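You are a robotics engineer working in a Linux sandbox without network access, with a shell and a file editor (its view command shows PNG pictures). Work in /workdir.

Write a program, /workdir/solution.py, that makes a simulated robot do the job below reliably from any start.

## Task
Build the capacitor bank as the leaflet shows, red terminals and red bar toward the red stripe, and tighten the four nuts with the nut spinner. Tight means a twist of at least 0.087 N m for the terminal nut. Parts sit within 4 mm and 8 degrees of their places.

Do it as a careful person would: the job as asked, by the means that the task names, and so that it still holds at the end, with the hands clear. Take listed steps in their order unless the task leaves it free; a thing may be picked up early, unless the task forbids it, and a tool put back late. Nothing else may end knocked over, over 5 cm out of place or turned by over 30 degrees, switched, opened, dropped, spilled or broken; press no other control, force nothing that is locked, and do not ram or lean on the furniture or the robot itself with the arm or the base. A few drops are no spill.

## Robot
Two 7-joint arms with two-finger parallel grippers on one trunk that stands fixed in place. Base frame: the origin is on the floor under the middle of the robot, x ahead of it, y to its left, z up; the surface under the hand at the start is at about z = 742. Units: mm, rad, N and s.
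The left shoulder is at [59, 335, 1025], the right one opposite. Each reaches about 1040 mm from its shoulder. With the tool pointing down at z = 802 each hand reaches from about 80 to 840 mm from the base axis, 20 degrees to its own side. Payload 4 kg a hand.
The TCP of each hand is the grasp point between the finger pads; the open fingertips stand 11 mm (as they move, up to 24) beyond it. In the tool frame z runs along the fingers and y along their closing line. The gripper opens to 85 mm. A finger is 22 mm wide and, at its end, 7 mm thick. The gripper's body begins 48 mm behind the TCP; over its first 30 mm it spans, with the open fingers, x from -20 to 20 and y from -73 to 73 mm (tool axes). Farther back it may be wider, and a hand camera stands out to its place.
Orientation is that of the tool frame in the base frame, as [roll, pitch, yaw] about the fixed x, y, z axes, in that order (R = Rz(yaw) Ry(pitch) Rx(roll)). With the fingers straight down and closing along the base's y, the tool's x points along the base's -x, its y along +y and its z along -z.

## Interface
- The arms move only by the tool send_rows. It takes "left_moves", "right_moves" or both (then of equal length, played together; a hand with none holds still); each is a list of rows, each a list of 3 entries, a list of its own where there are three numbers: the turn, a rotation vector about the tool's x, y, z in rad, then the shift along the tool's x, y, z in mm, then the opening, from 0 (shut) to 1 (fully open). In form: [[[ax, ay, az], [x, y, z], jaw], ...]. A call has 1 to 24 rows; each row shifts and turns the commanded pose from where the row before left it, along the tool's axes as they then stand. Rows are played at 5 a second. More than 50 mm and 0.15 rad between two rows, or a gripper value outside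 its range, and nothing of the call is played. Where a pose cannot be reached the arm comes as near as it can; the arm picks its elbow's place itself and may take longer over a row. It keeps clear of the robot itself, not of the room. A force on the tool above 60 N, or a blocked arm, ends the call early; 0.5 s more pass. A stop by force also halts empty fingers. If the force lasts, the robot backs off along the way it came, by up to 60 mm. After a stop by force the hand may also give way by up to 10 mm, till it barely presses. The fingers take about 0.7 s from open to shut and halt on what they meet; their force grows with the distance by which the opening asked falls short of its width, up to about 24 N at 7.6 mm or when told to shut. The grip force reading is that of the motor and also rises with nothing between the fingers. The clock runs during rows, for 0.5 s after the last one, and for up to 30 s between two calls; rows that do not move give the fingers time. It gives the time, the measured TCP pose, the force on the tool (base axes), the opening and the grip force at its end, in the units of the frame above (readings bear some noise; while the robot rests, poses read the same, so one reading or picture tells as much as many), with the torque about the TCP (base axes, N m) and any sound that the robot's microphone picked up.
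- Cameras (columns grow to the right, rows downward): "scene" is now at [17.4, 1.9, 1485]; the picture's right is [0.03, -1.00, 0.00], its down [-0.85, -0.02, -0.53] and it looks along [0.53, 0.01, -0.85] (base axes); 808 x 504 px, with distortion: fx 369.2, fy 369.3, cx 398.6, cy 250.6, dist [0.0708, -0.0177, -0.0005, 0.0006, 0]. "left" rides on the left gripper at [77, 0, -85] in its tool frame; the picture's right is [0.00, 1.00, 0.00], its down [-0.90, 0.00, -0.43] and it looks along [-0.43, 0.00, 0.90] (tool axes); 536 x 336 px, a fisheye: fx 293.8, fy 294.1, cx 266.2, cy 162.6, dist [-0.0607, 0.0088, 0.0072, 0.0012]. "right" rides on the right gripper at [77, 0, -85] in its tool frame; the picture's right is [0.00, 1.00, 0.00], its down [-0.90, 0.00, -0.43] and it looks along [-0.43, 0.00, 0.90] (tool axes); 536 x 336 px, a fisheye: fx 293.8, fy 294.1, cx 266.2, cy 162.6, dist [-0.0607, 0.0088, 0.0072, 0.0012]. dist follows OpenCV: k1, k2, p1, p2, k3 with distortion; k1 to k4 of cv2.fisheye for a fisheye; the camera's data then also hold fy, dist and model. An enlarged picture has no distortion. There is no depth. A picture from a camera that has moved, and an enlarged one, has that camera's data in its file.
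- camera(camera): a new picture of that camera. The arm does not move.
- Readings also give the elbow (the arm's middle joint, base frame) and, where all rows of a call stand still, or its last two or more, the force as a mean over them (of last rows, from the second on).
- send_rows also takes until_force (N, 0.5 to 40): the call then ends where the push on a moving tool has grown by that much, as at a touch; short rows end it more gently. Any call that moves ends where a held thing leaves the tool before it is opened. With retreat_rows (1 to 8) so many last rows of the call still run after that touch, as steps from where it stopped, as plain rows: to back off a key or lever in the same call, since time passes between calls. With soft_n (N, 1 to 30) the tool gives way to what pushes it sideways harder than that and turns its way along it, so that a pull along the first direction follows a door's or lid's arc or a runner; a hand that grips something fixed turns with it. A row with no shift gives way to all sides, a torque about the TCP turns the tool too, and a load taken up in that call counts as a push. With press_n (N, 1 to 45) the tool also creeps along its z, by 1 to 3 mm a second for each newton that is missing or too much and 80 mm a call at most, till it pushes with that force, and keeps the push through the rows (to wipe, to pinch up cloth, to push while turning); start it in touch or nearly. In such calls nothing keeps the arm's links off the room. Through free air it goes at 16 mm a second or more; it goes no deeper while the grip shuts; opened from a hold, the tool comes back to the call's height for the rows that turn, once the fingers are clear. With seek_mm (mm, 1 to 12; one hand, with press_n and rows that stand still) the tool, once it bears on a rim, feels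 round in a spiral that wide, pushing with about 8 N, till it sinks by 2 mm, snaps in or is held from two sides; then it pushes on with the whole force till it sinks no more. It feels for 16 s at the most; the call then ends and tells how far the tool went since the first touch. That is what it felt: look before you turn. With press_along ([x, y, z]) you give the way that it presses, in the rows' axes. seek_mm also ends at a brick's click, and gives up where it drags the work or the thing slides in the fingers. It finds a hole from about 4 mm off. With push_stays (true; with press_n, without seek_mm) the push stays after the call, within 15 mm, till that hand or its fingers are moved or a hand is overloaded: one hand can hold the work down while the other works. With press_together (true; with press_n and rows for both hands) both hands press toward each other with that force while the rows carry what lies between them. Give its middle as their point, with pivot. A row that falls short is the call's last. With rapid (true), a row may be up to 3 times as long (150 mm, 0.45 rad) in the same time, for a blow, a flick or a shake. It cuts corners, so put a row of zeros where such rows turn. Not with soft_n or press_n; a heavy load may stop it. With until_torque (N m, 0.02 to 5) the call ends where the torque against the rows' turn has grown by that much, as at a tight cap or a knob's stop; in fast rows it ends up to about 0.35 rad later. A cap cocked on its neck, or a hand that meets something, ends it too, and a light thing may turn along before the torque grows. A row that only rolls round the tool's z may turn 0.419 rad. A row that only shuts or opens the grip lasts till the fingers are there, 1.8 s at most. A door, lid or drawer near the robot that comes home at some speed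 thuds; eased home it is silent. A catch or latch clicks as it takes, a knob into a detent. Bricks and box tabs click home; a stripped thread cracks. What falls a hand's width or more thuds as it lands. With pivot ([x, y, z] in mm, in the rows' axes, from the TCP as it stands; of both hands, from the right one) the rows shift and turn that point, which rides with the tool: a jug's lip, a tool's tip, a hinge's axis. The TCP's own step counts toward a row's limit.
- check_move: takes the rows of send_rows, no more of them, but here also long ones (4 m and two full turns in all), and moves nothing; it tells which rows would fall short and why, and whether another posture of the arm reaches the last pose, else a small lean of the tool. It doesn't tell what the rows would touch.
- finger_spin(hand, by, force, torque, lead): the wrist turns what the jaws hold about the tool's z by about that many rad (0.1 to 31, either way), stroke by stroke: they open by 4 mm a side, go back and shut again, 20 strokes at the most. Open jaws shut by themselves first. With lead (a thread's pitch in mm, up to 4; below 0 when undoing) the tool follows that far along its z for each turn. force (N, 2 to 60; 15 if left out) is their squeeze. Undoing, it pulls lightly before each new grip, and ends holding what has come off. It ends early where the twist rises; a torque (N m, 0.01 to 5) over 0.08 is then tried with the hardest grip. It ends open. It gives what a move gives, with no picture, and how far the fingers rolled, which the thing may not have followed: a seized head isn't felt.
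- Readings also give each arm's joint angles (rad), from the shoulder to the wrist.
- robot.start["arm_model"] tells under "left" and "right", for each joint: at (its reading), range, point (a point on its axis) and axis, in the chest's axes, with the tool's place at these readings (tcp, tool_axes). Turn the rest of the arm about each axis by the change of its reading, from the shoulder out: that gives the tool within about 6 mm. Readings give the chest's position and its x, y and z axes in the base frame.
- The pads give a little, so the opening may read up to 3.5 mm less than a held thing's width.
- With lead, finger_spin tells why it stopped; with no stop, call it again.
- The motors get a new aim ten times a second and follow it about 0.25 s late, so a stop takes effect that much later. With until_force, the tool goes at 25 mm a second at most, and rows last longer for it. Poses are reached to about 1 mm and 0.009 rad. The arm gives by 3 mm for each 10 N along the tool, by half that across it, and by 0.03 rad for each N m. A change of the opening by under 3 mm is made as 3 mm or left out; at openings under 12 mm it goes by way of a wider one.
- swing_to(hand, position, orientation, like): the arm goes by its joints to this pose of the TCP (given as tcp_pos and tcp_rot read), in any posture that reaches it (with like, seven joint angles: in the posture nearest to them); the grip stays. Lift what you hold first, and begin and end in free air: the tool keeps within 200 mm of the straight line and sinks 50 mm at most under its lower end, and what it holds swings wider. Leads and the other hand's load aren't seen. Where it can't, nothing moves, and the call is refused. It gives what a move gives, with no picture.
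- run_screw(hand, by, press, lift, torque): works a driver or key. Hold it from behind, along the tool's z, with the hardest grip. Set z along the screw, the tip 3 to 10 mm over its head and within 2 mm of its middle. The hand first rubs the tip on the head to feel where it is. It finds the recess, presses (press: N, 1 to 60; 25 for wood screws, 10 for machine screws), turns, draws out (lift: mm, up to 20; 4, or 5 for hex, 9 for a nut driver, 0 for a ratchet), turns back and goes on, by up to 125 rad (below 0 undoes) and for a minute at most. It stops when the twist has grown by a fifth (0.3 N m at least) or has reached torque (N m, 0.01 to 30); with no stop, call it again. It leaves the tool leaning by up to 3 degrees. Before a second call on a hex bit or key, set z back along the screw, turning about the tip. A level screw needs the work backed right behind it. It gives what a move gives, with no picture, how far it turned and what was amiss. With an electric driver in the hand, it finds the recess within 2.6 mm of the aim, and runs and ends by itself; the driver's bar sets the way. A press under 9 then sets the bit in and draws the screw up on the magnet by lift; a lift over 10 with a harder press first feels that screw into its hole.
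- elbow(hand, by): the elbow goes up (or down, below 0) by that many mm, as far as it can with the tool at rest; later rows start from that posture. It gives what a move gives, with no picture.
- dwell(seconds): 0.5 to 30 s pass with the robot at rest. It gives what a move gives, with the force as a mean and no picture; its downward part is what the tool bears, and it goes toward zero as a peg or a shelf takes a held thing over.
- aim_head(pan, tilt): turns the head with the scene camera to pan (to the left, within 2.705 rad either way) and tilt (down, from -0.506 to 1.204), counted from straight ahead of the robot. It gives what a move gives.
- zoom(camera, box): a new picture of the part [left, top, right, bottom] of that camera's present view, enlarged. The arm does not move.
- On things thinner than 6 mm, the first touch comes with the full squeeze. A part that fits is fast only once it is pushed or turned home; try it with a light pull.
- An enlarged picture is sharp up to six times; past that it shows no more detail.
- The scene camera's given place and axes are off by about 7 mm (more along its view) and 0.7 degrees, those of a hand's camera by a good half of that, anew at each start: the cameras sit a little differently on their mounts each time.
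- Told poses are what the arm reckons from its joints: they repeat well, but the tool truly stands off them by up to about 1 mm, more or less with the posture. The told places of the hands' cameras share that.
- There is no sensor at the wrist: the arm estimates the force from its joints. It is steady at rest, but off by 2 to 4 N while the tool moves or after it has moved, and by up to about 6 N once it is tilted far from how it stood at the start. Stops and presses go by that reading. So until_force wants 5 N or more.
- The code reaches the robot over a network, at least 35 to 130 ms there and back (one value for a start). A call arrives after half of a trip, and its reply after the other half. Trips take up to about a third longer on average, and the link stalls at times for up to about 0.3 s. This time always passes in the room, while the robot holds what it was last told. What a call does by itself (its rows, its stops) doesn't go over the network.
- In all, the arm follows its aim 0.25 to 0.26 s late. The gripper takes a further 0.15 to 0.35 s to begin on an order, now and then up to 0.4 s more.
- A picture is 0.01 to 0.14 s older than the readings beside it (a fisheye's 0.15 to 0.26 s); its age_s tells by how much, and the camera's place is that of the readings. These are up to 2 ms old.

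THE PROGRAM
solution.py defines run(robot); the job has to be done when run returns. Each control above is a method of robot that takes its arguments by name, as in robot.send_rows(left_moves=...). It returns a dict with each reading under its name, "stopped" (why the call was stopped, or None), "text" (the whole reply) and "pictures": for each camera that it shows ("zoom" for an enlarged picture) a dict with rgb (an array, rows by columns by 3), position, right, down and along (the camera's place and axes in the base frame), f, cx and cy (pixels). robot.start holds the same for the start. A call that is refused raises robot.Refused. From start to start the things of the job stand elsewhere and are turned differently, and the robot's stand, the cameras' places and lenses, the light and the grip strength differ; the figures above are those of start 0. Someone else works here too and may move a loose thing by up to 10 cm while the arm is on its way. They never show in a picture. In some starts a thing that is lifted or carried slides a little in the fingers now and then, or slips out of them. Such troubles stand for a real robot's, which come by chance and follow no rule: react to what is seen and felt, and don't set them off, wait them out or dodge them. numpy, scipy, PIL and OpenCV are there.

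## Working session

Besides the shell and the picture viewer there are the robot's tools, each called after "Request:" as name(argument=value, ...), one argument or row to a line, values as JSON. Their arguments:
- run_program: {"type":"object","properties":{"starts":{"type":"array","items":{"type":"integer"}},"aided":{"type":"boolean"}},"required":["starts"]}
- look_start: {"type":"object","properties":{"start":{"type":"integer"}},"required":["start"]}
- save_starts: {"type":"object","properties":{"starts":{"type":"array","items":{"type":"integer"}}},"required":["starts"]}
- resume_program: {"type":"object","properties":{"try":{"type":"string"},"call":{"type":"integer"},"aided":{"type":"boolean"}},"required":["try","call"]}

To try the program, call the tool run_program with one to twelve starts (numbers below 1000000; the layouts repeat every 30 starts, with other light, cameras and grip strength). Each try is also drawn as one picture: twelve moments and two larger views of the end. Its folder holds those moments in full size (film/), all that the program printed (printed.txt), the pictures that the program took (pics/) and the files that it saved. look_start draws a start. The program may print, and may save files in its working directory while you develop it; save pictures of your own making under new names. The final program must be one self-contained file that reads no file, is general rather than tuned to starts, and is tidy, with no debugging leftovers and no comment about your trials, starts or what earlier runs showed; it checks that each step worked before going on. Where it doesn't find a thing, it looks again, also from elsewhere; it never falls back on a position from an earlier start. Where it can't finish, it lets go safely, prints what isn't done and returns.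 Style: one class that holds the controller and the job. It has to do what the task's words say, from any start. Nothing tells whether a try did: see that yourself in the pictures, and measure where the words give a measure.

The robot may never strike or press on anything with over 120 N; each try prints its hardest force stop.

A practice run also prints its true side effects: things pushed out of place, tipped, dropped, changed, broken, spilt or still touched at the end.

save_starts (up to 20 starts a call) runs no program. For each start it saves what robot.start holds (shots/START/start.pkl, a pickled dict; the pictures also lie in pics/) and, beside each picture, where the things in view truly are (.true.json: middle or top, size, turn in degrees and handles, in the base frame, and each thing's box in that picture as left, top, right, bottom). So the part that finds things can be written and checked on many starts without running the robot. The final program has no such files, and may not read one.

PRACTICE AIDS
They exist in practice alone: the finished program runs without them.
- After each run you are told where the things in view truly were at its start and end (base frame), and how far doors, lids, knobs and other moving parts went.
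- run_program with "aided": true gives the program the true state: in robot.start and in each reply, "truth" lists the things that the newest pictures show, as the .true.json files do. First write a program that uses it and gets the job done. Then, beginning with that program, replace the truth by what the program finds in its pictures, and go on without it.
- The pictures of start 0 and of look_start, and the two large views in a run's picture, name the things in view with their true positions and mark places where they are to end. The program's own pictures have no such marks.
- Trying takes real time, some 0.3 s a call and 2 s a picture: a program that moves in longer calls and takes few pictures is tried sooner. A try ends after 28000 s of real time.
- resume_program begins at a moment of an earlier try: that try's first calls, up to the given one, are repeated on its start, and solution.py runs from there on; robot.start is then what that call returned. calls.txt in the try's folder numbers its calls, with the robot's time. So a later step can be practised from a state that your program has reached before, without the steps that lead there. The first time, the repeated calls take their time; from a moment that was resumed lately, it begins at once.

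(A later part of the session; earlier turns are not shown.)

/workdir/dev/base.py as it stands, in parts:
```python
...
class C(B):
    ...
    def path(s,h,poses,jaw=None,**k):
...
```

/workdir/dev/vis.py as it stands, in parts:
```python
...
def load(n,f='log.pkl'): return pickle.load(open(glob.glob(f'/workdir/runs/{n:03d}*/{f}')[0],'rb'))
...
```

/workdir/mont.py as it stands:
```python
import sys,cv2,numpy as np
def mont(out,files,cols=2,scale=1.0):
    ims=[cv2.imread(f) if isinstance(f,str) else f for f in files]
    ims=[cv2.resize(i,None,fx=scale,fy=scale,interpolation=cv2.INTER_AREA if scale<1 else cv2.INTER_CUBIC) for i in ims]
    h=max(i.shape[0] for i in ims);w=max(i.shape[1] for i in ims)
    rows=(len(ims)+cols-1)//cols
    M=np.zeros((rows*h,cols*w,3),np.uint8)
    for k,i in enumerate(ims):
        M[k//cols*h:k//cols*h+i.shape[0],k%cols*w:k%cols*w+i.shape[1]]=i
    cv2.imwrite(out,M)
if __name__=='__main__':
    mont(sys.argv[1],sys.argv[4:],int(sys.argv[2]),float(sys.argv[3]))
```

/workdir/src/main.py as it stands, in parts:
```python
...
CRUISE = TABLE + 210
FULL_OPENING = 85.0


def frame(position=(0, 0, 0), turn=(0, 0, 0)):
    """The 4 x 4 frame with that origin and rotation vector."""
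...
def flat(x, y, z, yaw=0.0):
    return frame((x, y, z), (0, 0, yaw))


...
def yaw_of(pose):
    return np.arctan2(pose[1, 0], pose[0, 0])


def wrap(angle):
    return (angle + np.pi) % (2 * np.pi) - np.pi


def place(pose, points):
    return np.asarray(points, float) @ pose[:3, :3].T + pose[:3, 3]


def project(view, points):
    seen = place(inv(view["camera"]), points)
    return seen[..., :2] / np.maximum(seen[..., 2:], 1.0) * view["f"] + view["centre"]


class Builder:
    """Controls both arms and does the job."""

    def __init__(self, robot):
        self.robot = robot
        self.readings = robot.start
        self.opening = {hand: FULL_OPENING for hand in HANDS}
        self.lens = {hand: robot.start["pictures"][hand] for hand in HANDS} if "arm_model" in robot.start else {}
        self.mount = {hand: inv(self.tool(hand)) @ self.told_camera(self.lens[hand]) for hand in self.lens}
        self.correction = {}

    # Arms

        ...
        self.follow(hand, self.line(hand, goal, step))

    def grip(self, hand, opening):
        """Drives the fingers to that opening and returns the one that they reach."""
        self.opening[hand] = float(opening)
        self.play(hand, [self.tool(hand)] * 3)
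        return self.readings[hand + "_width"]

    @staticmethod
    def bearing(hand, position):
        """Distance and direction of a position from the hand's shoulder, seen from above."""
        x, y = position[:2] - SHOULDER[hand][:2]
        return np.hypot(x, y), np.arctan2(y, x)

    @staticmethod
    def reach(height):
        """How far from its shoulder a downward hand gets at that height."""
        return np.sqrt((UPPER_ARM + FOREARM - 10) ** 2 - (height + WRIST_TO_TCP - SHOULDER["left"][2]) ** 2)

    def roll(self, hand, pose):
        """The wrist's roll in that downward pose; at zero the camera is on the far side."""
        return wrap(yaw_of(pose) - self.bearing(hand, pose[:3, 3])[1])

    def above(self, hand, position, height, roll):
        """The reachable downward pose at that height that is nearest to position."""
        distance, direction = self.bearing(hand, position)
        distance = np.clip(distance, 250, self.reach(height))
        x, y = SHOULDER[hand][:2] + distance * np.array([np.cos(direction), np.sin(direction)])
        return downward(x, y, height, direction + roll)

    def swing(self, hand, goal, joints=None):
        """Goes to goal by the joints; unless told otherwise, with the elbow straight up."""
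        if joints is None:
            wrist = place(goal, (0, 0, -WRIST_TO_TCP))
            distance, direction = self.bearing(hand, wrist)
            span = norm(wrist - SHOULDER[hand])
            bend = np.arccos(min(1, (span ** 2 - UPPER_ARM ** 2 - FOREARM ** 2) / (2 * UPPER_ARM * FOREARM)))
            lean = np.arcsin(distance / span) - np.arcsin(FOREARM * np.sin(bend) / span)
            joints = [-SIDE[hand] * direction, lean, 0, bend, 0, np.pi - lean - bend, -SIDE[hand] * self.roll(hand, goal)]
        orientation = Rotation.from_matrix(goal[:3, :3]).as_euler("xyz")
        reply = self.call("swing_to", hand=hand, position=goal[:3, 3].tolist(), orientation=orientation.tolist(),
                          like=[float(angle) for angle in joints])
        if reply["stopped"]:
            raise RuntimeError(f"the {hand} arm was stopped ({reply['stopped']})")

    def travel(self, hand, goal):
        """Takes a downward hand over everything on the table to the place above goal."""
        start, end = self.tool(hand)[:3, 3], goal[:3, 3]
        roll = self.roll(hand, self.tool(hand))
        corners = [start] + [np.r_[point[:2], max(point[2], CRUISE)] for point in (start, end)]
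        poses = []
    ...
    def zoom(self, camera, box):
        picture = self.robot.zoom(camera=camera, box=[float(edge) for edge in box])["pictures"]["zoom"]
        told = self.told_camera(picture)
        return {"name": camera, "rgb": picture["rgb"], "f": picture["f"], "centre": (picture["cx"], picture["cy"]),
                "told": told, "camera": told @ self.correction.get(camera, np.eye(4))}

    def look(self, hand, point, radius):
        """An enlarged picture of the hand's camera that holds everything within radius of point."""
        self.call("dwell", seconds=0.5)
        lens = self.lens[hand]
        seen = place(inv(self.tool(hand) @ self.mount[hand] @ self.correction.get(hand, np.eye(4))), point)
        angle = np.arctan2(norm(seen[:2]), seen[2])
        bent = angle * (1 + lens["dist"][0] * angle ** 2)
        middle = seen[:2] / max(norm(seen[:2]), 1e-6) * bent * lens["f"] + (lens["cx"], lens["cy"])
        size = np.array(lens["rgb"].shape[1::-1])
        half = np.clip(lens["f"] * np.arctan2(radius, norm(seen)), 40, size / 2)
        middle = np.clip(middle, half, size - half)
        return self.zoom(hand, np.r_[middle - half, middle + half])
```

Request:
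run_program(
  starts=[33,35,41,42],
  aided=true,
)

```text
start 33: the program ran to its end; ended at 140 s after 60 calls; force stops 0; side effects: none; picture: runs/008_start33/film.png
truly, at the start (base frame, mm): capacitor clamp plate middle [543.0, 170.0, 756.0], turned 159.0 degrees; brown stud capacitor middle [338.0, -101.0, 790.0], turned -147.0 degrees; brown stud capacitor middle [367.0, 200.0, 790.0], turned -5.0 degrees; cream insulating barrier middle [578.0, -192.0, 753.0], turned 168.0 degrees; red bus bar middle [436.0, -162.0, 755.0], turned 81.0 degrees; blue bus bar middle [336.0, -18.0, 755.0], turned -165.0 degrees; terminal nut middle [452.0, 45.0, 760.0], turned -75.0 degrees; terminal nut middle [463.0, 5.0, 760.0], turned -75.0 degrees; terminal nut middle [474.0, -36.0, 760.0], turned -75.0 degrees; terminal nut middle [485.0, -76.0, 760.0], turned -75.0 degrees; nut spinner middle [389.0, -275.0, 757.0], turned 4.0 degrees; wooden peg holder middle [468.0, -16.0, 752.0], turned -75.0 degrees; capacitor bank leaflet middle [794.0, 10.0, 874.0], turned -95.0 degrees; yellow test lead middle [445.0, -473.0, 744.0]; tested charger middle [682.0, -500.0, 786.0], turned -90.0 degrees; green test lead middle [335.0, -473.0, 744.0]
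truly, at the end (base frame, mm): capacitor clamp plate middle [543.0, 170.0, 756.0], turned 159.0 degrees; brown stud capacitor middle [338.0, -101.0, 790.0], turned -147.0 degrees; brown stud capacitor middle [367.0, 200.0, 790.0], turned -5.0 degrees; cream insulating barrier middle [578.0, -192.0, 753.0], turned 168.0 degrees; red bus bar middle [436.0, -162.0, 755.0], turned 81.0 degrees; blue bus bar middle [336.0, -18.0, 755.0], turned -165.0 degrees; terminal nut middle [452.0, 45.0, 760.0], turned -75.0 degrees; terminal nut middle [463.0, 5.0, 760.0], turned -75.0 degrees; terminal nut middle [474.0, -36.0, 760.0], turned -75.0 degrees; terminal nut middle [485.0, -76.0, 760.0], turned -75.0 degrees; green test lead middle [335.0, -473.0, 744.0]; yellow test lead middle [445.0, -473.0, 744.0]
left t 15.3 real 13 [403.8, 334.8, 1180.0] [-0.101, 0.079, -0.093, 1.347, 0.007, 1.712, -1.557] [92.0, 338.9, 1444.0]
right t 31.5 real 29 [376.8, -469.7, 1179.7] [-0.48, 0.087, -0.065, 1.339, 0.003, 1.719, -1.555] [90.0, -352.0, 1444.1]
left t 45.0 real 42 [542.9, 170.0, 952.2] [0.293, 0.55, -0.042, 1.421, 0.026, 1.173, 1.408] [272.1, 272.1, 1384.1]
left t 52.8 real 51 [338.4, -101.2, 952.1] [0.974, 0.56, -0.03, 1.403, 0.014, 1.18, 2.381] [190.0, 147.8, 1382.2]
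left t 62.1 real 64 [367.0, 199.9, 952.4] [0.393, 0.176, -0.005, 1.993, 0.002, 0.972, 1.785] [130.1, 307.0, 1438.9]
left t 69.7 real 75 [335.6, -17.6, 952.4] [0.894, 0.41, -0.005, 1.655, 0.002, 1.079, 1.431] [169.1, 203.0, 1411.0]
left t 85.0 real 93 [468.2, -16.1, 952.2] [0.71, 0.604, 0.016, 1.321, -0.009, 1.211, -1.637] [245.1, 177.9, 1370.9]
left t 94.0 real 106 [404.1, 334.6, 1180.1] [0.005, 0.077, 0.023, 1.347, 0.002, 1.716, -1.555] [93.1, 334.9, 1444.0]
right t 110.8 real 122 [578.0, -191.8, 951.5] [0.244, 0.609, -0.024, 1.314, 0.014, 1.215, 2.274] [295.0, -277.0, 1370.0]
right t 128.2 real 140 [436.3, -162.0, 952.0] [0.436, 0.339, 0.026, 1.766, -0.01, 1.033, -1.595] [189.0, -275.8, 1421.8]
right t 134.6 real 148 [388.8, -275.2, 951.8] [0.18, 0.175, 0.019, 1.997, 0.0, 0.969, -1.679] [133.0, -322.0, 1439.2]
right t 140.1 real 155 [377.3, -469.5, 1179.6] [-0.354, 0.084, 0.075, 1.342, -0.009, 1.717, -1.546] [92.0, -347.0, 1444.0]

start 35: the program ran to its end; ended at 151 s after 60 calls; force stops 0; side effects: none; picture: runs/008_start35/film.png
truly, at the start (base frame, mm): capacitor clamp plate middle [401.0, -86.0, 756.0], turned -76.0 degrees; brown stud capacitor middle [557.0, 9.0, 790.0], turned -108.0 degrees; brown stud capacitor middle [516.0, -113.0, 790.0], turned -12.0 degrees; cream insulating barrier middle [595.0, -201.0, 753.0], turned -14.0 degrees; red bus bar middle [529.0, 118.0, 755.0], turned 172.0 degrees; blue bus bar middle [379.0, -341.0, 755.0], turned 112.0 degrees; terminal nut middle [638.0, 79.0, 760.0], turned -94.0 degrees; terminal nut middle [635.0, 37.0, 760.0], turned -94.0 degrees; terminal nut middle [633.0, -5.0, 760.0], turned -94.0 degrees; terminal nut middle [630.0, -46.0, 760.0], turned -94.0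 degrees; nut spinner middle [564.0, -356.0, 757.0], turned 9.0 degrees; wooden peg holder middle [634.0, 16.0, 752.0], turned -94.0 degrees; capacitor bank leaflet middle [857.0, 28.0, 874.0], turned -90.0 degrees; yellow test lead middle [495.0, -523.0, 744.0]; green test lead middle [385.0, -523.0, 744.0]
truly, at the end (base frame, mm): capacitor clamp plate middle [401.0, -86.0, 756.0], turned -76.0 degrees; brown stud capacitor middle [557.0, 9.0, 790.0], turned -108.0 degrees; brown stud capacitor middle [516.0, -113.0, 790.0], turned -12.0 degrees; cream insulating barrier middle [595.0, -201.0, 753.0], turned -14.0 degrees; red bus bar middle [529.0, 118.0, 755.0], turned 172.0 degrees; blue bus bar middle [379.0, -341.0, 755.0], turned 112.0 degrees; terminal nut middle [638.0, 79.0, 760.0], turned -94.0 degrees; terminal nut middle [635.0, 37.0, 760.0], turned -94.0 degrees; terminal nut middle [633.0, -5.0, 760.0], turned -94.0 degrees; terminal nut middle [630.0, -46.0, 760.0], turned -94.0 degrees; green test lead middle [385.0, -523.0, 744.0]
left t 15.2 real 13 [404.3, 334.8, 1179.6] [-0.086, 0.086, -0.075, 1.342, 0.005, 1.719, -1.559] [95.1, 338.0, 1444.0]
right t 31.7 real 29 [377.0, -469.5, 1180.0] [-0.417, 0.086, 0.002, 1.34, 0.0, 1.717, -1.552] [91.0, -349.1, 1444.1]
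left t 42.9 real 41 [401.0, -86.3, 952.0] [0.873, 0.616, -0.019, 1.302, 0.016, 1.225, 0.148] [220.1, 147.1, 1367.8]
left t 53.2 real 52 [557.3, 9.1, 951.9] [0.585, 0.745, 0.03, 1.059, -0.021, 1.337, -2.079] [301.0, 176.8, 1334.0]
left t 64.9 real 67 [529.2, 118.4, 952.2] [0.417, 0.562, -0.009, 1.398, 0.009, 1.183, -0.157] [267.1, 243.9, 1381.0]
left t 76.7 real 83 [404.1, 335.1, 1179.9] [0.051, 0.077, 0.075, 1.349, -0.003, 1.717, -1.545] [93.2, 334.1, 1443.9]
right t 83.3 real 90 [516.2, -113.1, 952.1] [0.447, 0.543, 0.009, 1.433, -0.007, 1.171, -1.595] [258.1, -241.0, 1385.0]
right t 98.0 real 106 [594.9, -201.0, 951.7] [0.222, 0.642, -0.026, 1.255, 0.021, 1.243, 1.403] [307.0, -280.0, 1362.1]
right t 115.2 real 126 [379.1, -341.2, 951.9] [0.038, 0.141, 0.084, 2.039, -0.01, 0.958, -2.03] [120.0, -332.8, 1441.0]
right t 127.3 real 139 [564.0, -355.8, 952.0] [-0.054, 0.539, -0.003, 1.436, 0.005, 1.166, -0.141] [276.0, -347.1, 1386.0]
right t 139.0 real 151 [633.6, 15.7, 951.5] [0.548, 1.004, 0.03, 0.532, -0.024, 1.604, -2.47] [365.8, -149.9, 1250.1]
right t 150.8 real 165 [376.6, -469.2, 1179.6] [-0.358, 0.084, 0.072, 1.344, -0.009, 1.717, -1.543] [92.0, -348.1, 1444.1]

start 41: the program ran to its end; ended at 151 s after 60 calls; force stops 0; side effects: none; picture: runs/008_start41/film.png
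truly, at the start (base frame, mm): capacitor clamp plate middle [476.0, -17.0, 756.0], turned -94.0 degrees; brown stud capacitor middle [480.0, 173.0, 790.0], turned 164.0 degrees; brown stud capacitor middle [650.0, 72.0, 790.0], turned 152.0 degrees; cream insulating barrier middle [363.0, -222.0, 753.0], turned -13.0 degrees; red bus bar middle [693.0, -32.0, 755.0], turned 83.0 degrees; blue bus bar middle [358.0, -41.0, 755.0], turned -92.0 degrees; nut spinner middle [555.0, -196.0, 757.0], turned 17.0 degrees; wooden peg holder middle [577.0, -50.0, 752.0], turned -90.0 degrees; capacitor bank leaflet middle [828.0, -116.0, 874.0], turned -88.0 degrees; yellow test lead middle [445.0, -473.0, 744.0]; tested charger middle [682.0, -500.0, 786.0], turned -90.0 degrees; green test lead middle [335.0, -473.0, 744.0]
truly, at the end (base frame, mm): capacitor clamp plate middle [476.0, -17.0, 756.0], turned -94.0 degrees; brown stud capacitor middle [480.0, 173.0, 790.0], turned 164.0 degrees; brown stud capacitor middle [650.0, 72.0, 790.0], turned 152.0 degrees; cream insulating barrier middle [363.0, -222.0, 753.0], turned -13.0 degrees; red bus bar middle [693.0, -32.0, 755.0], turned 83.0 degrees; blue bus bar middle [358.0, -41.0, 755.0], turned -92.0 degrees; terminal nut middle [577.0, 13.0, 760.0], turned -90.0 degrees; terminal nut middle [577.0, -29.0, 760.0], turned -90.0 degrees; terminal nut middle [577.0, -71.0, 760.0], turned -90.0 degrees; terminal nut middle [577.0, -113.0, 760.0], turned -90.0 degrees; green test lead middle [335.0, -473.0, 744.0]; yellow test lead middle [445.0, -473.0, 744.0]
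left t 13.7 real 12 [404.2, 334.9, 1180.8] [-0.04, 0.079, -0.028, 1.346, 0.003, 1.716, -1.559] [92.9, 337.1, 1444.0]
right t 29.7 real 28 [377.0, -469.2, 1179.9] [-0.496, 0.089, -0.089, 1.339, 0.009, 1.719, -1.559] [90.1, -352.0, 1444.2]
left t 45.6 real 42 [476.0, -17.2, 952.2] [0.703, 0.623, 0.017, 1.288, -0.009, 1.23, 2.023] [251.1, 175.0, 1367.1]
left t 54.8 real 53 [480.1, 173.0, 951.7] [0.374, 0.421, 0.026, 1.641, -0.012, 1.084, 0.129] [222.0, 272.3, 1409.1]
left t 65.7 real 69 [358.1, -40.8, 951.8] [0.862, 0.476, -0.042, 1.548, 0.021, 1.115, 1.518] [189.1, 187.0, 1398.9]
left t 82.6 real 89 [403.7, 334.5, 1180.2] [0.002, 0.079, 0.019, 1.347, 0.0, 1.717, -1.555] [93.0, 334.9, 1444.1]
right t 95.0 real 101 [624.3, 53.8, 951.9] [0.586, 1.075, -0.068, 0.384, 0.066, 1.682, 0.857] [371.0, -130.3, 1226.0]
right t 112.0 real 122 [362.8, -222.2, 951.7] [0.363, 0.15, 0.03, 2.03, -0.007, 0.96, -2.293] [121.1, -313.0, 1441.0]
right t 127.2 real 138 [677.8, -39.7, 951.9] [0.428, 1.077, -0.063, 0.379, 0.058, 1.686, 0.314] [399.0, -180.8, 1225.0]
right t 137.2 real 151 [554.9, -196.0, 952.1] [0.269, 0.555, 0.014, 1.41, -0.012, 1.175, -0.92] [274.9, -276.1, 1382.0]
right t 140.7 real 156 [577.7, -50.3, 951.8] [0.475, 0.738, -0.035, 1.073, 0.021, 1.33, -0.962] [313.9, -205.1, 1336.0]
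right t 151.0 real 167 [376.5, -469.3, 1180.1] [-0.37, 0.08, 0.052, 1.347, -0.003, 1.712, -1.55] [89.2, -346.9, 1444.0]

start 42: the program ran to its end; ended at 137 s after 60 calls; force stops 0; side effects: none; picture: runs/008_start42/film.png
truly, at the start (base frame, mm): capacitor clamp plate middle [415.0, -80.0, 756.0], turned -90.0 degrees; brown stud capacitor middle [298.0, 2.0, 790.0], turned 115.0 degrees; brown stud capacitor middle [466.0, 107.0, 790.0], turned 81.0 degrees; cream insulating barrier middle [436.0, -241.0, 753.0], turned -77.0 degrees; red bus bar middle [488.0, -117.0, 755.0], turned -94.0 degrees; blue bus bar middle [269.0, -162.0, 755.0], turned 40.0 degrees; nut spinner middle [451.0, -367.0, 757.0], turned 6.0 degrees; capacitor bank leaflet middle [698.0, -187.0, 874.0], turned -86.0 degrees; wooden peg holder middle [545.0, -58.0, 752.0], turned -88.0 degrees; yellow test lead middle [395.0, -523.0, 744.0]; tested charger middle [632.0, -550.0, 786.0], turned -90.0 degrees; green test lead middle [285.0, -523.0, 744.0]
truly, at the end (base frame, mm): capacitor clamp plate middle [415.0, -80.0, 756.0], turned -90.0 degrees; brown stud capacitor middle [298.0, 2.0, 790.0], turned 115.0 degrees; brown stud capacitor middle [466.0, 107.0, 790.0], turned 81.0 degrees; cream insulating barrier middle [436.0, -241.0, 753.0], turned -77.0 degrees; red bus bar middle [488.0, -117.0, 755.0], turned -94.0 degrees; blue bus bar middle [269.0, -162.0, 755.0], turned 40.0 degrees; terminal nut middle [544.0, 5.0, 760.0], turned -88.0 degrees; terminal nut middle [545.0, -37.0, 760.0], turned -88.0 degrees; terminal nut middle [546.0, -79.0, 760.0], turned -88.0 degrees; terminal nut middle [547.0, -121.0, 760.0], turned -88.0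 degrees; yellow test lead middle [395.0, -523.0, 744.0]; nut spinner middle [451.0, -367.0, 757.0], turned 6.0 degrees; green test lead middle [285.0, -523.0, 744.0]
left t 14.9 real 13 [404.0, 335.1, 1179.7] [-0.105, 0.08, -0.098, 1.347, 0.01, 1.714, -1.557] [92.8, 339.0, 1443.9]
right t 30.0 real 28 [377.0, -469.0, 1179.8] [-0.412, 0.084, 0.003, 1.342, 0.003, 1.716, -1.555] [90.2, -349.0, 1443.9]
left t 41.8 real 40 [414.9, -80.0, 952.0] [0.855, 0.625, -0.002, 1.283, 0.003, 1.234, 0.316] [226.0, 148.0, 1366.2]
left t 47.1 real 47 [298.1, 2.0, 951.8] [0.927, 0.326, -0.016, 1.785, 0.003, 1.028, -0.157] [145.1, 225.0, 1423.1]
left t 55.8 real 59 [465.4, 107.1, 951.6] [0.466, 0.45, -0.049, 1.592, 0.023, 1.1, 0.555] [226.0, 253.1, 1404.2]
left t 65.0 real 72 [269.4, -161.9, 951.8] [1.15, 0.611, -0.03, 1.314, 0.019, 1.222, -0.112] [163.0, 112.1, 1370.0]
left t 78.5 real 88 [404.4, 335.3, 1180.0] [0.063, 0.077, 0.089, 1.349, -0.003, 1.716, -1.541] [93.1, 333.1, 1444.0]
right t 90.0 real 99 [435.6, -240.7, 951.7] [0.229, 0.29, -0.005, 1.841, 0.005, 1.011, 1.1] [178.1, -308.1, 1428.0]
right t 106.0 real 120 [488.0, -117.0, 951.9] [0.487, 0.478, 0.042, 1.541, -0.019, 1.119, -2.238] [234.0, -244.1, 1398.0]
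right t 118.8 real 134 [450.6, -367.3, 951.7] [-0.101, 0.302, -0.002, 1.822, 0.0, 1.018, -0.171] [184.0, -348.0, 1426.9]
right t 127.3 real 143 [545.4, -57.7, 951.7] [0.522, 0.658, 0.024, 1.225, -0.017, 1.26, -1.494] [286.0, -206.1, 1358.0]
right t 137.1 real 156 [377.1, -469.5, 1179.6] [-0.377, 0.082, 0.044, 1.344, 0.0, 1.714, -1.548] [90.9, -347.9, 1444.1]
```

```bash
cd /workdir; cat > dev/t.py <<'E'
import sys,pickle,glob,numpy as np,cv2,time
sys.path[:0]=['/workdir','/workdir/src']
from mont import mont
from main import *
np.set_printoptions(precision=2,suppress=True,linewidth=200)
def logs(pat='00[78]*'):
    return {f.split('/')[-2]:pickle.load(open(f,'rb')) for f in sorted(glob.glob(f'/workdir/runs/{pat}/log.pkl'))}
E
cd dev; python3 - <<'E'
from t import *
L=logs()
mont('/tmp/a.png',[l[0]['view']['rgb'][...,::-1] for t,l in L.values()][1:],2,1)
for t,l in L.values(): print([(e['view']['rgb'].shape[:2],int(e['view']['f'])) for e in l[:4]])
mont('/tmp/b.png',[e['view']['rgb'][...,::-1] for e in L['008_start41'][1][1:]],5,.6)
E
```

```text
[((507, 808), 595), ((536, 536), 125), ((536, 536), 125), ((536, 536), 769)]
[((507, 808), 702), ((536, 536), 125), ((536, 536), 125), ((536, 536), 766)]
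[((507, 808), 732), ((536, 536), 125), ((536, 536), 125), ((536, 536), 765)]
[((507, 808), 592), ((536, 536), 125), ((536, 536), 125), ((536, 536), 764)]
[((507, 808), 581), ((536, 536), 125), ((536, 536), 125), ((536, 536), 768)]
```

View /tmp/a.png

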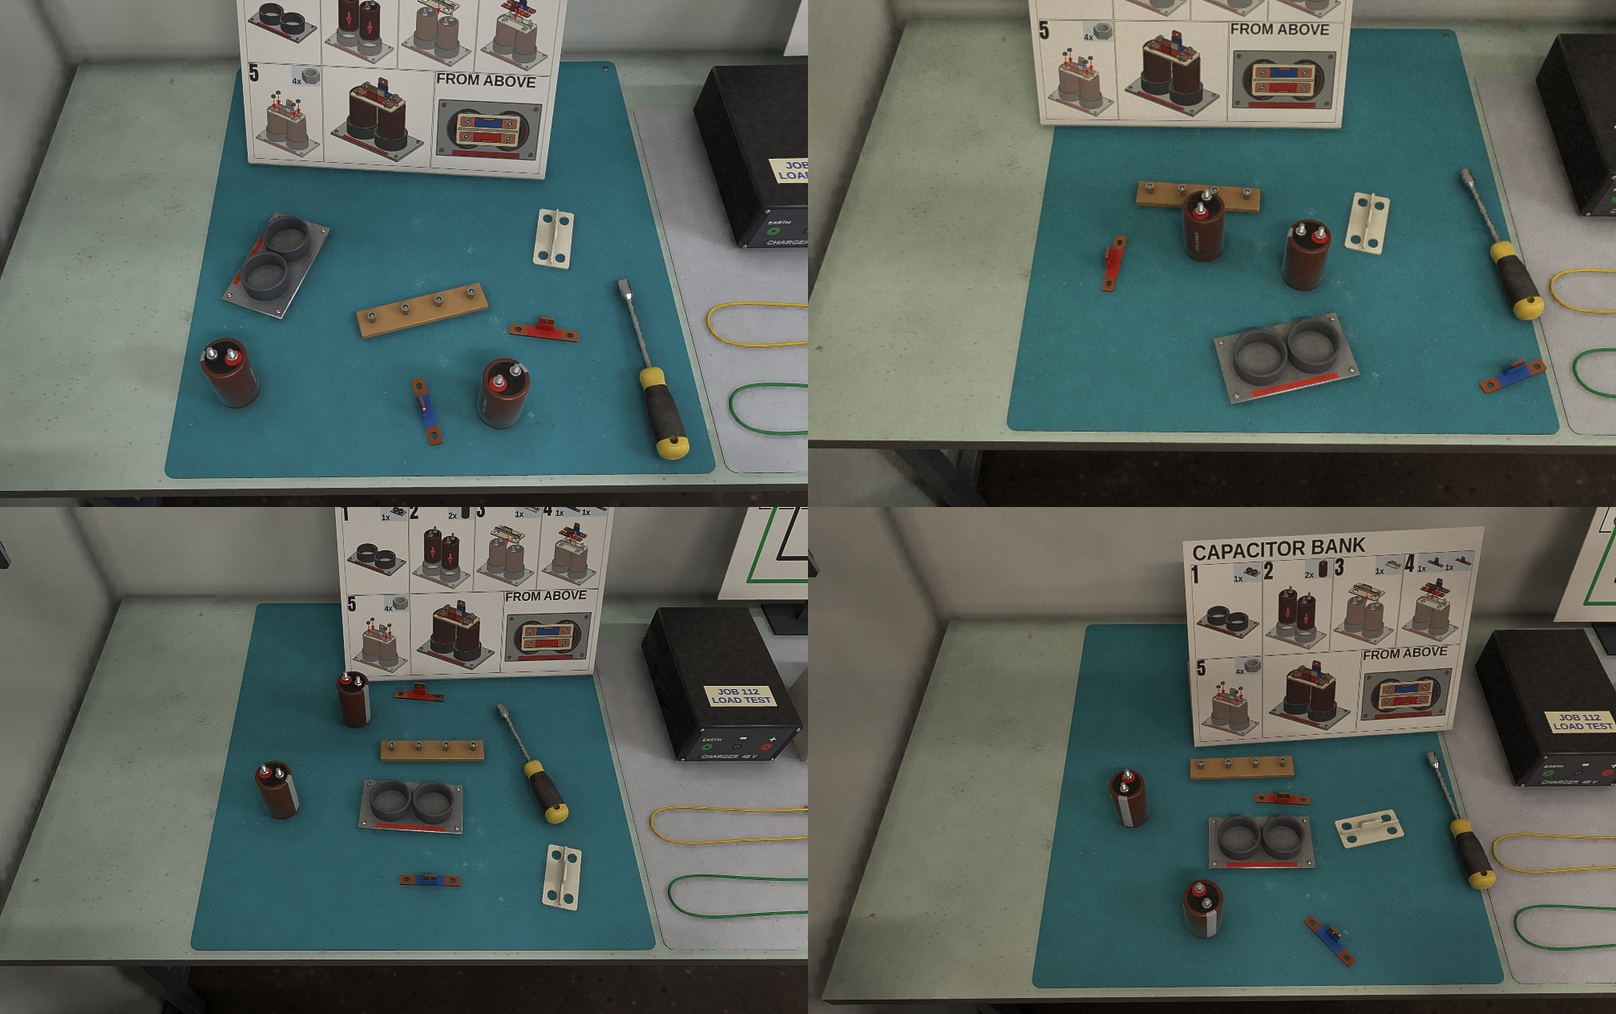

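View /tmp/b.png

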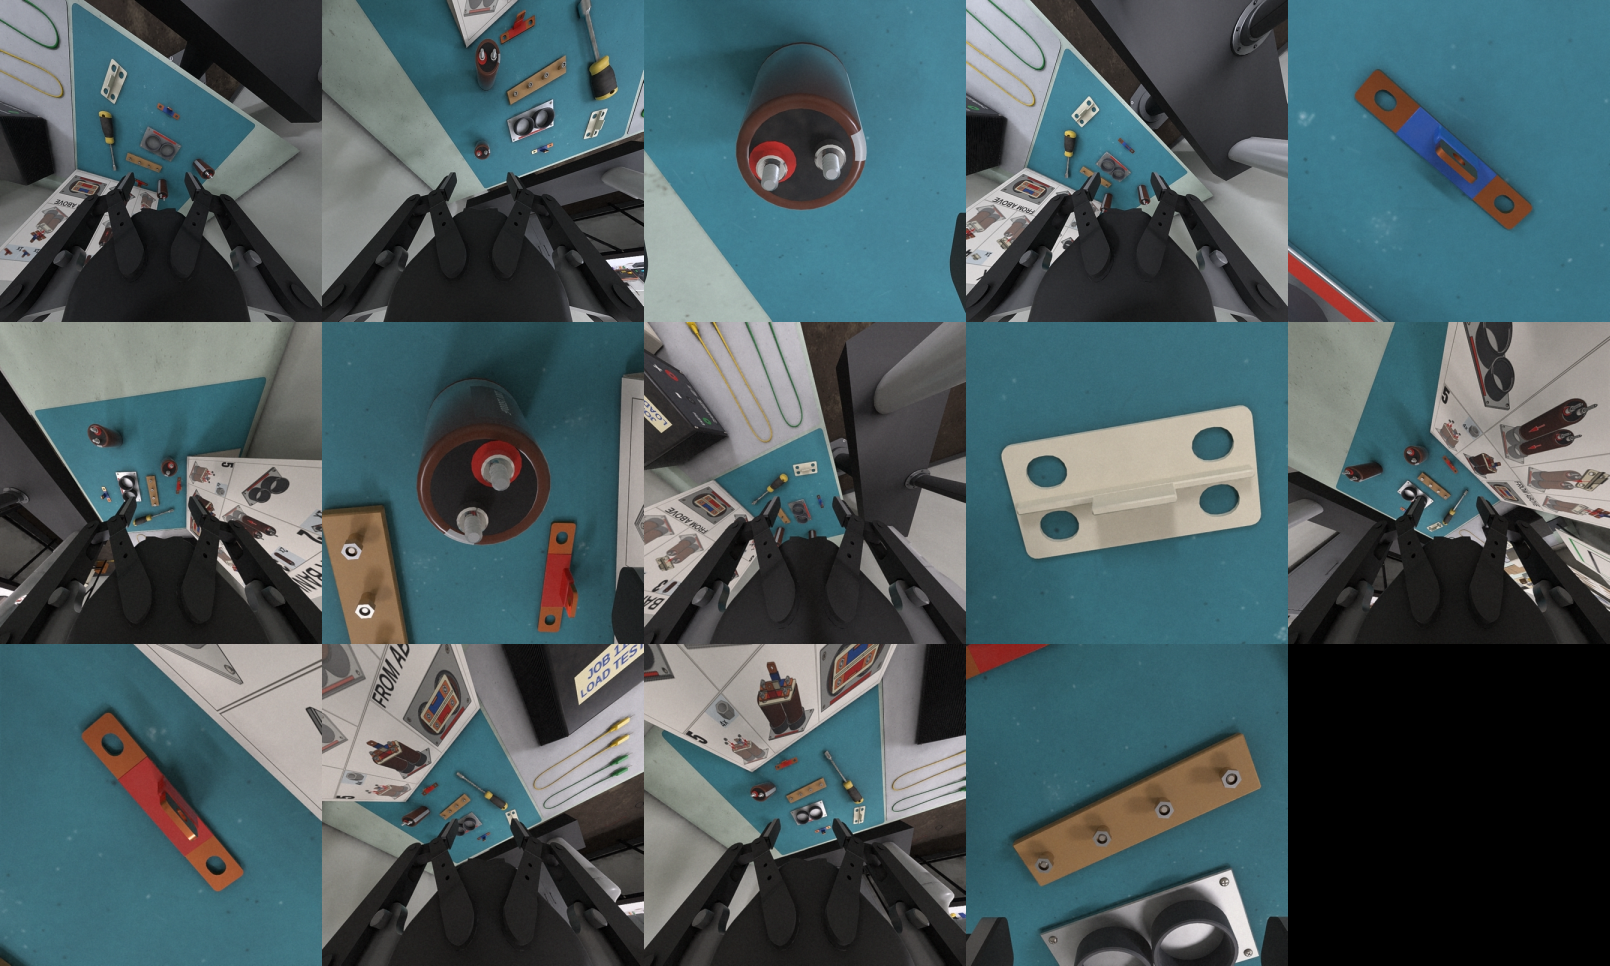

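```bash
cd /workdir; python3 - <<'E'
s=open('src/main.py').read()
helpers='''

def ramp(value, low, high):
    return np.clip((value - low) / (high - low), 0, 1)


def colour_maps(rgb):
    """How well each pixel fits each colour; rgb is scaled so that the mat reads as MAT."""
    red, green, blue = cv2.split(cv2.GaussianBlur(rgb, (0, 0), 0.9))
    total = red + green + blue + 0.25
    warm, yellow, light = (red - (green + blue) / 2) / total, (green - blue) / total, total / 2.83
    neutral = ramp(abs(warm - 0.02), 0.13, 0.08) * ramp(abs(yellow - 0.02), 0.10, 0.06)
    maps = {
        "blue": ramp(yellow, -0.07, -0.13),
        "red": ramp(warm - 1.5 * yellow, 0.15, 0.28),
        "reddish": ramp(warm - 1.5 * yellow, 0.02, 0.08) * ramp(warm, 0.03, 0.09),
        "tan": ramp(warm, 0.05, 0.11) * ramp(yellow, 0.03, 0.07) * ramp(yellow, 0.27, 0.21),
        "yellow": ramp(yellow, 0.14, 0.20),
        "grey": neutral * ramp(yellow, 0.06, 0.03),
        "light": neutral * ramp(light, 0.9, 1.25),
        "dark": neutral * ramp(light, 1.15, 0.85),
    }
    maps["mat"] = ramp(warm, -0.06, -0.12) * (1 - maps["blue"])
    maps["not mat"] = 1 - maps["mat"]
    maps["not light"] = 1 - maps["light"]
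    maps["any"] = np.full_like(light, 0.5)
    return maps


def contour(x, y, half_x, half_y, corner, z, spacing=2.0):
    """Points round a level rectangle with rounded corners (or a circle), and their outward normals."""
    points, normals = [], []
    for quarter in range(4):
        axes = flat(0, 0, 0, quarter * np.pi / 2)[:3, :3]
        out, across = (half_x, half_y) if quarter % 2 == 0 else (half_y, half_x)
        for part in shares(2 * (across - corner) / spacing):
            points.append(axes @ (out, (2 * part - 1) * (across - corner), 0))
            normals.append(axes[:, 0])
        for angle in shares(corner * np.pi / 2 / spacing) * np.pi / 2:
            normals.append(axes @ (np.cos(angle), np.sin(angle), 0))
            points.append(axes @ (out - corner, across - corner, 0) + corner * normals[-1])
    return np.array(points) + (x, y, z), np.array(normals)


def circle(x, y, radius, z, spacing=2.0):
    return contour(x, y, radius, radius, radius, z, spacing)


def shares(count):
    """The middles of about count equal shares of the span from 0 to 1."""
    return (np.arange(round(count)) + 0.5) / max(1, round(count))


def grid(xs, ys, zs):
    return np.array([(x, y, z) for x in xs for y in ys for z in zs], float)


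def on_leaflet(xs, heights):
    points = grid(xs, [0], heights)
    points[:, 1] = LEAFLET_LEAN * points[:, 2]
    return points


def bar_patches(colour):
    return [(colour, grid([-17, -12, -6, 0, 6, 12, 17], [-2, 3], [3]), 1.5),
            ("tan", grid([-38, -24, 24, 38], [-3, 3], [3]), 1),
            ("not mat", grid([-6, 0, 6], [-5.7], [15, 24]), 0.7),
            ("mat", contour(0, 0, 45, 11, 2, 1, 9)[0], 0.7)]


# What each kind of thing looks like: (colour, points in its own frame, weight).
PATCHES = {
    "plate": [("grey", np.vstack([grid([-69, 69], [-25, -8, 8, 25], [4]), grid([-55, -25, 0, 25, 55], [36], [4])]), 1),
              ("reddish", grid(np.arange(-45, 46, 10), [-36.5], [4]), 1),
              ("mat", contour(0, 0, 80, 47, 2, 2, 18)[0], 1)],
    "capacitor": [("reddish", circle(0, 0, 22.3, 80, 9)[0], 1),
                  ("dark", np.vstack([grid([-14, 14], [-3, 3, 9], [80]), grid([-9, 9], [2], [80])]), 1),
                  ("red", circle(0, -11, 7.5, 80, 4)[0], 1)],
    "barrier": [("light", np.vstack([grid([-42, -19, 0, 19, 42], [-19, -9, 9, 19], [3]), grid([-31, 31], [-20, 20], [3])]), 1.5),
                ("not light", grid([-33, -29, 29, 33], [-11, 11], [2]), 1),
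                ("mat", contour(0, 0, 50, 27, 2, 1, 12)[0], 1)],
    "red bar": bar_patches("red"),
    "blue bar": bar_patches("blue"),
    "holder": [("tan", grid([-76, -52, -42, -32, -10, 0, 10, 32, 42, 52, 76], [-13, 13], [8]), 2),
               ("mat", contour(0, 0, 85, 24, 2, 4, 16)[0], 1)],
    "nut": [("grey", circle(0, 0, 4.2, 5, 2)[0], 2), ("mat", circle(0, 0, 10, 2, 5)[0], 1)],
    "spinner": [("yellow", grid([-90, -84], [-8, 8], [4]), 1),
                ("dark", grid([-65, -52, -39, -26], [-9, 0, 9], [4]), 1),
                ("yellow", grid([-5, 3], [-7, 0, 7], [4]), 1),
                ("not mat", grid(np.arange(25, 130, 10), [0], [-1]), 0.7)],
    "leaflet": [("light", np.vstack([on_leaflet(np.arange(-195, 196, 30), [8]), on_leaflet([-204, 204], [30, 60, 90])]), 2),
                ("not light", on_leaflet([-45, -15, 15, 90, 135, 180], [55]), 1),
                ("mat", grid(np.arange(-195, 196, 30), [-8], [0]), 1),
                ("not light", on_leaflet([-218, 218], [10, 25, 40]), 0.4)],
}
'''
s=s.replace('\n\nclass Builder:',helpers+'\n\nclass Builder:')
s=s.replace('FULL_OPENING = 85.0\n','FULL_OPENING = 85.0\nMAT = np.array([0.52, 1.0, 1.06], np.float32)\nLEAFLET_LEAN = 0.51\n')
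s=s.replace('''        return {"name": camera, "rgb": picture["rgb"], "f": picture["f"], "centre": (picture["cx"], picture["cy"]),
                "told": told, "camera": told @ self.correction.get(camera, np.eye(4))}
''','''        return {"rgb": self.balanced(camera, picture["rgb"]), "f": picture["f"], "centre": (picture["cx"], picture["cy"]),
                "told": told, "camera": told @ self.correction.get(camera, np.eye(4))}

    def balanced(self, camera, rgb):
        """The picture without its colour cast, judged by the mat where enough of it shows."""
        rgb = rgb.astype(np.float32)
        red, green, blue = cv2.split(rgb)
        mat = (red < 0.7 * green) & (abs(blue - 1.05 * green) < 0.2 * green) & (green > 30)
        if mat.mean() > 0.15 or camera not in self.gain:
            self.gain[camera] = MAT / np.median(rgb[mat] if mat.any() else rgb.reshape(-1, 3), axis=0)
        return rgb * self.gain[camera]
''')
s=s.replace('        self.correction = {}\n','        self.correction = {}\n        self.gain = {}\n')
s=s.replace('half = np.clip(lens["f"] * np.arctan2(radius, norm(seen)), 40, size / 2)','half = np.clip(lens["f"] * np.arctan2(radius, norm(seen)), 40, 0.45 * size.min())')
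s+='''
    @staticmethod
    def search(view, kind, low, high, height, count=1, cell=2.0):
        """The places between the corners low and high where a level thing of that kind fits the picture best.

        Returns pairs of a score from 0 to 1 and a frame, the best first.
        """
        maps = colour_maps(view["rgb"])
        pad = int(max(norm(points[:, :2], axis=1).max() for _, points, _ in PATCHES[kind]) / cell) + 2
        xs, ys = (start + cell * np.arange(-pad, (end - start) // cell + pad) for start, end in zip(low, high))
        rows, columns = len(xs) - 2 * pad, len(ys) - 2 * pad
        plane = np.stack(np.meshgrid(xs, ys, [height], indexing="ij"), axis=-1)[:, :, 0]
        layers = {}
        for colour, points, _ in PATCHES[kind]:
            for z in set(points[:, 2]):
                pixels = project(view, plane + (0, 0, z)).astype(np.float32)
                layers[colour, z] = cv2.remap(maps[colour], pixels, None, cv2.INTER_LINEAR, borderValue=0.2)
        yaws = np.radians(np.arange(-120, -59, 2) if kind == "leaflet" else np.arange(-180, 180, 4))
        best, best_yaw = np.zeros((rows, columns)), np.zeros((rows, columns))
        for yaw in yaws:
            total = 0
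            for colour, points, weight in PATCHES[kind]:
                cells = np.rint(place(flat(0, 0, 0, yaw), points)[:, :2] / cell).astype(int) + pad
                found = sum(layers[colour, z][i:i + rows, j:j + columns] for (i, j), z in zip(cells, points[:, 2]))
                total = total + weight * np.log(0.02 + found / len(points))
            score = np.exp(total / sum(weight for _, _, weight in PATCHES[kind]))
            best_yaw[score > best] = yaw
            best = np.maximum(best, score)
        places = []
        for _ in range(count):
            i, j = np.unravel_index(best.argmax(), best.shape)
            places.append((best[i, j], flat(xs[i + pad], ys[j + pad], height, best_yaw[i, j])))
            best[np.hypot(*np.ogrid[-i:rows - i, -j:columns - j]) * cell < 35] = 0
        return places
'''
open('src/main.py','w').write(s)
E
cat >> dev/t.py <<'E'
KN={'capacitor clamp plate':'plate','brown stud capacitor':'capacitor','cream insulating barrier':'barrier','red bus bar':'red bar','blue bus bar':'blue bar','wooden peg holder':'holder','nut spinner':'spinner','capacitor bank leaflet':'leaflet','terminal nut':'nut'}
def blank():
    b=Builder.__new__(Builder);b.gain={};b.correction={};return b
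def bal(v):
    v=dict(v)
    if v['rgb'].dtype==np.uint8: v['rgb']=blank().balanced('x',v['rgb'])
    return v
def truepose(t):
    k=KN[t['name']];T=flat(*t['centre'][:2],t['foot_top_z'][0],np.radians(t['yaw']))
    if k=='leaflet': T=T@flat(0,-96,0)
    if k=='spinner': T=T@flat(-19.5,0,14.5)
    return T
def show(v): return np.clip(v['rgb'][...,::-1]*100,0,255).astype(np.uint8)
E
cd dev; cat > s1.py <<'E'
from t import *
for n,(things,log) in logs().items():
    v=bal(log[0]['view']);print(n)
    for k in PATCHES:
        if k=='nut': continue
        t0=time.time();R=Builder.search(v,k,(200,-440),(800,380),756.5 if k=='spinner' else 742,3)
        T=[truepose(t) for t in things if KN.get(t['name'])==k];o=''
        for s,P in R:
            Q=min(T,key=lambda Q:norm(Q[:2,3]-P[:2,3]));d=P[:2,3]-Q[:2,3]
            o+=f' | {s:.2f} ({d[0]:.0f},{d[1]:.0f},{np.degrees(wrap(yaw_of(P)-yaw_of(Q))):.0f})'
        print('  ',k,o,'%.1fs'%(time.time()-t0))
E
python3 s1.py
```

```text
007_start30
   plate  | 1.02 (-2,14,-1) | 0.73 (-34,30,3) | 0.70 (294,-56,123) 0.3s
   capacitor  | 0.70 (-2,15,-8) | 0.54 (72,-266,-40) | 0.53 (-14,-160,136) 0.2s
   barrier  | 1.02 (-1,15,0) | 0.67 (47,53,-4) | 0.66 (-37,13,96) 0.3s
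   red bar  | 0.93 (-3,14,179) | 0.50 (129,-118,171) | 0.42 (-187,-198,151) 0.3s
   blue bar  | 1.00 (0,11,-178) | 0.20 (292,-103,82) | 0.20 (198,-189,66) 0.3s
   holder  | 0.94 (-1,14,-2) | 0.77 (-1,54,-2) | 0.75 (-3,-24,-2) 0.2s
   spinner  | 1.00 (-89,5,178) | 0.99 (-3,17,-2) | 0.41 (-71,-35,-142) 0.3s
   leaflet  | 0.96 (2,22,-2) | 0.82 (-0,-30,0) | 0.81 (2,-74,-2) 0.3s
008_start33
   plate  | 0.83 (-7,-10,-3) | 0.71 (177,-302,-71) | 0.62 (207,-346,9) 0.3s
   capacitor  | 0.81 (-4,-7,-5) | 0.79 (-7,-10,5) | 0.57 (332,-11,-149) 0.2s
   barrier  | 1.02 (0,-8,-180) | 0.70 (-22,20,96) | 0.68 (60,-12,12) 0.3s
   red bar  | 0.98 (-2,-10,179) | 0.50 (324,38,3) | 0.46 (-42,370,35) 0.3s
   blue bar  | 0.91 (-2,-12,-3) | 0.55 (452,-108,73) | 0.28 (-118,-390,-95) 0.4s
   holder  | 1.01 (-4,-8,-1) | 0.85 (-14,26,-1) | 0.81 (6,-42,-1) 0.2s
   spinner  | 1.02 (2,-8,0) | 0.88 (-90,-12,-180) | 0.42 (-170,18,156) 0.3s
   leaflet  | 1.02 (-4,-6,1) | 0.81 (-14,-92,-1) | 0.81 (-10,-50,1) 0.3s
008_start35
   plate  | 1.02 (7,-2,0) | 0.73 (-3,32,0) | 0.69 (13,-38,-8) 0.3s
   capacitor  | 0.77 (7,-1,0) | 0.75 (4,-1,0) | 0.56 (193,-111,-164) 0.2s
   barrier  | 1.00 (7,-1,-2) | 0.70 (29,-29,-82) | 0.68 (-27,-15,-102) 0.3s
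   red bar  | 0.98 (9,0,180) | 0.52 (85,-116,-64) | 0.46 (-157,-208,-72) 0.3s
   blue bar  | 0.97 (5,1,180) | 0.29 (-149,97,-36) | 0.28 (-149,57,-8) 0.3s
   holder  | 0.83 (8,-2,-2) | 0.66 (6,-38,-2) | 0.63 (14,44,-2) 0.2s
   spinner  | 1.01 (5,-1,-1) | 1.01 (-81,-17,-177) | 0.45 (-67,-53,-149) 0.3s
   leaflet  | 0.95 (9,-2,0) | 0.83 (13,-46,-2) | 0.80 (11,-92,-2) 0.3s
008_start41
   plate  | 1.02 (4,3,-2) | 0.71 (6,39,2) | 0.71 (0,-33,-2) 0.3s
   capacitor  | 0.69 (2,5,8) | 0.66 (2,4,12) | 0.60 (-10,-88,172) 0.2s
   barrier  | 1.02 (3,2,1) | 0.71 (-19,30,-83) | 0.68 (-61,16,1) 0.3s
   red bar  | 0.93 (1,4,-179) | 0.44 (-157,230,-147) | 0.42 (-251,14,9) 0.3s
   blue bar  | 0.90 (2,3,0) | 0.27 (-8,37,-156) | 0.24 (-8,-31,-16) 0.3s
   holder  | 0.95 (1,4,2) | 0.77 (1,40,2) | 0.77 (3,-38,2) 0.2s
   spinner  | 1.01 (4,4,-1) | 0.89 (-86,-12,175) | 0.27 (-18,36,27) 0.3s
   leaflet  | 0.94 (-2,5,0) | 0.78 (10,-87,0) | 0.78 (10,-41,0) 0.2s
008_start42
   plate  | 1.02 (5,8,2) | 0.72 (5,44,2) | 0.71 (7,-28,2) 0.3s
   capacitor  | 0.82 (2,6,-3) | 0.75 (2,7,-1) | 0.60 (192,-271,63) 0.2s
   barrier  | 1.00 (6,7,-179) | 0.70 (34,-15,-95) | 0.69 (-22,29,-99) 0.3s
   red bar  | 0.94 (4,7,-2) | 0.50 (204,-215,-170) | 0.45 (-152,125,-14) 0.3s
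   blue bar  | 1.00 (5,6,-180) | 0.49 (449,-178,-132) | 0.22 (31,30,-164) 0.3s
   holder  | 0.97 (5,8,0) | 0.79 (5,44,0) | 0.78 (7,-32,0) 0.3s
   spinner  | 1.01 (-82,3,178) | 1.00 (8,5,2) | 0.40 (-16,-31,-42) 0.4s
   leaflet  | 0.94 (6,14,2) | 0.79 (16,-36,0) | 0.79 (2,52,2) 0.3s
```

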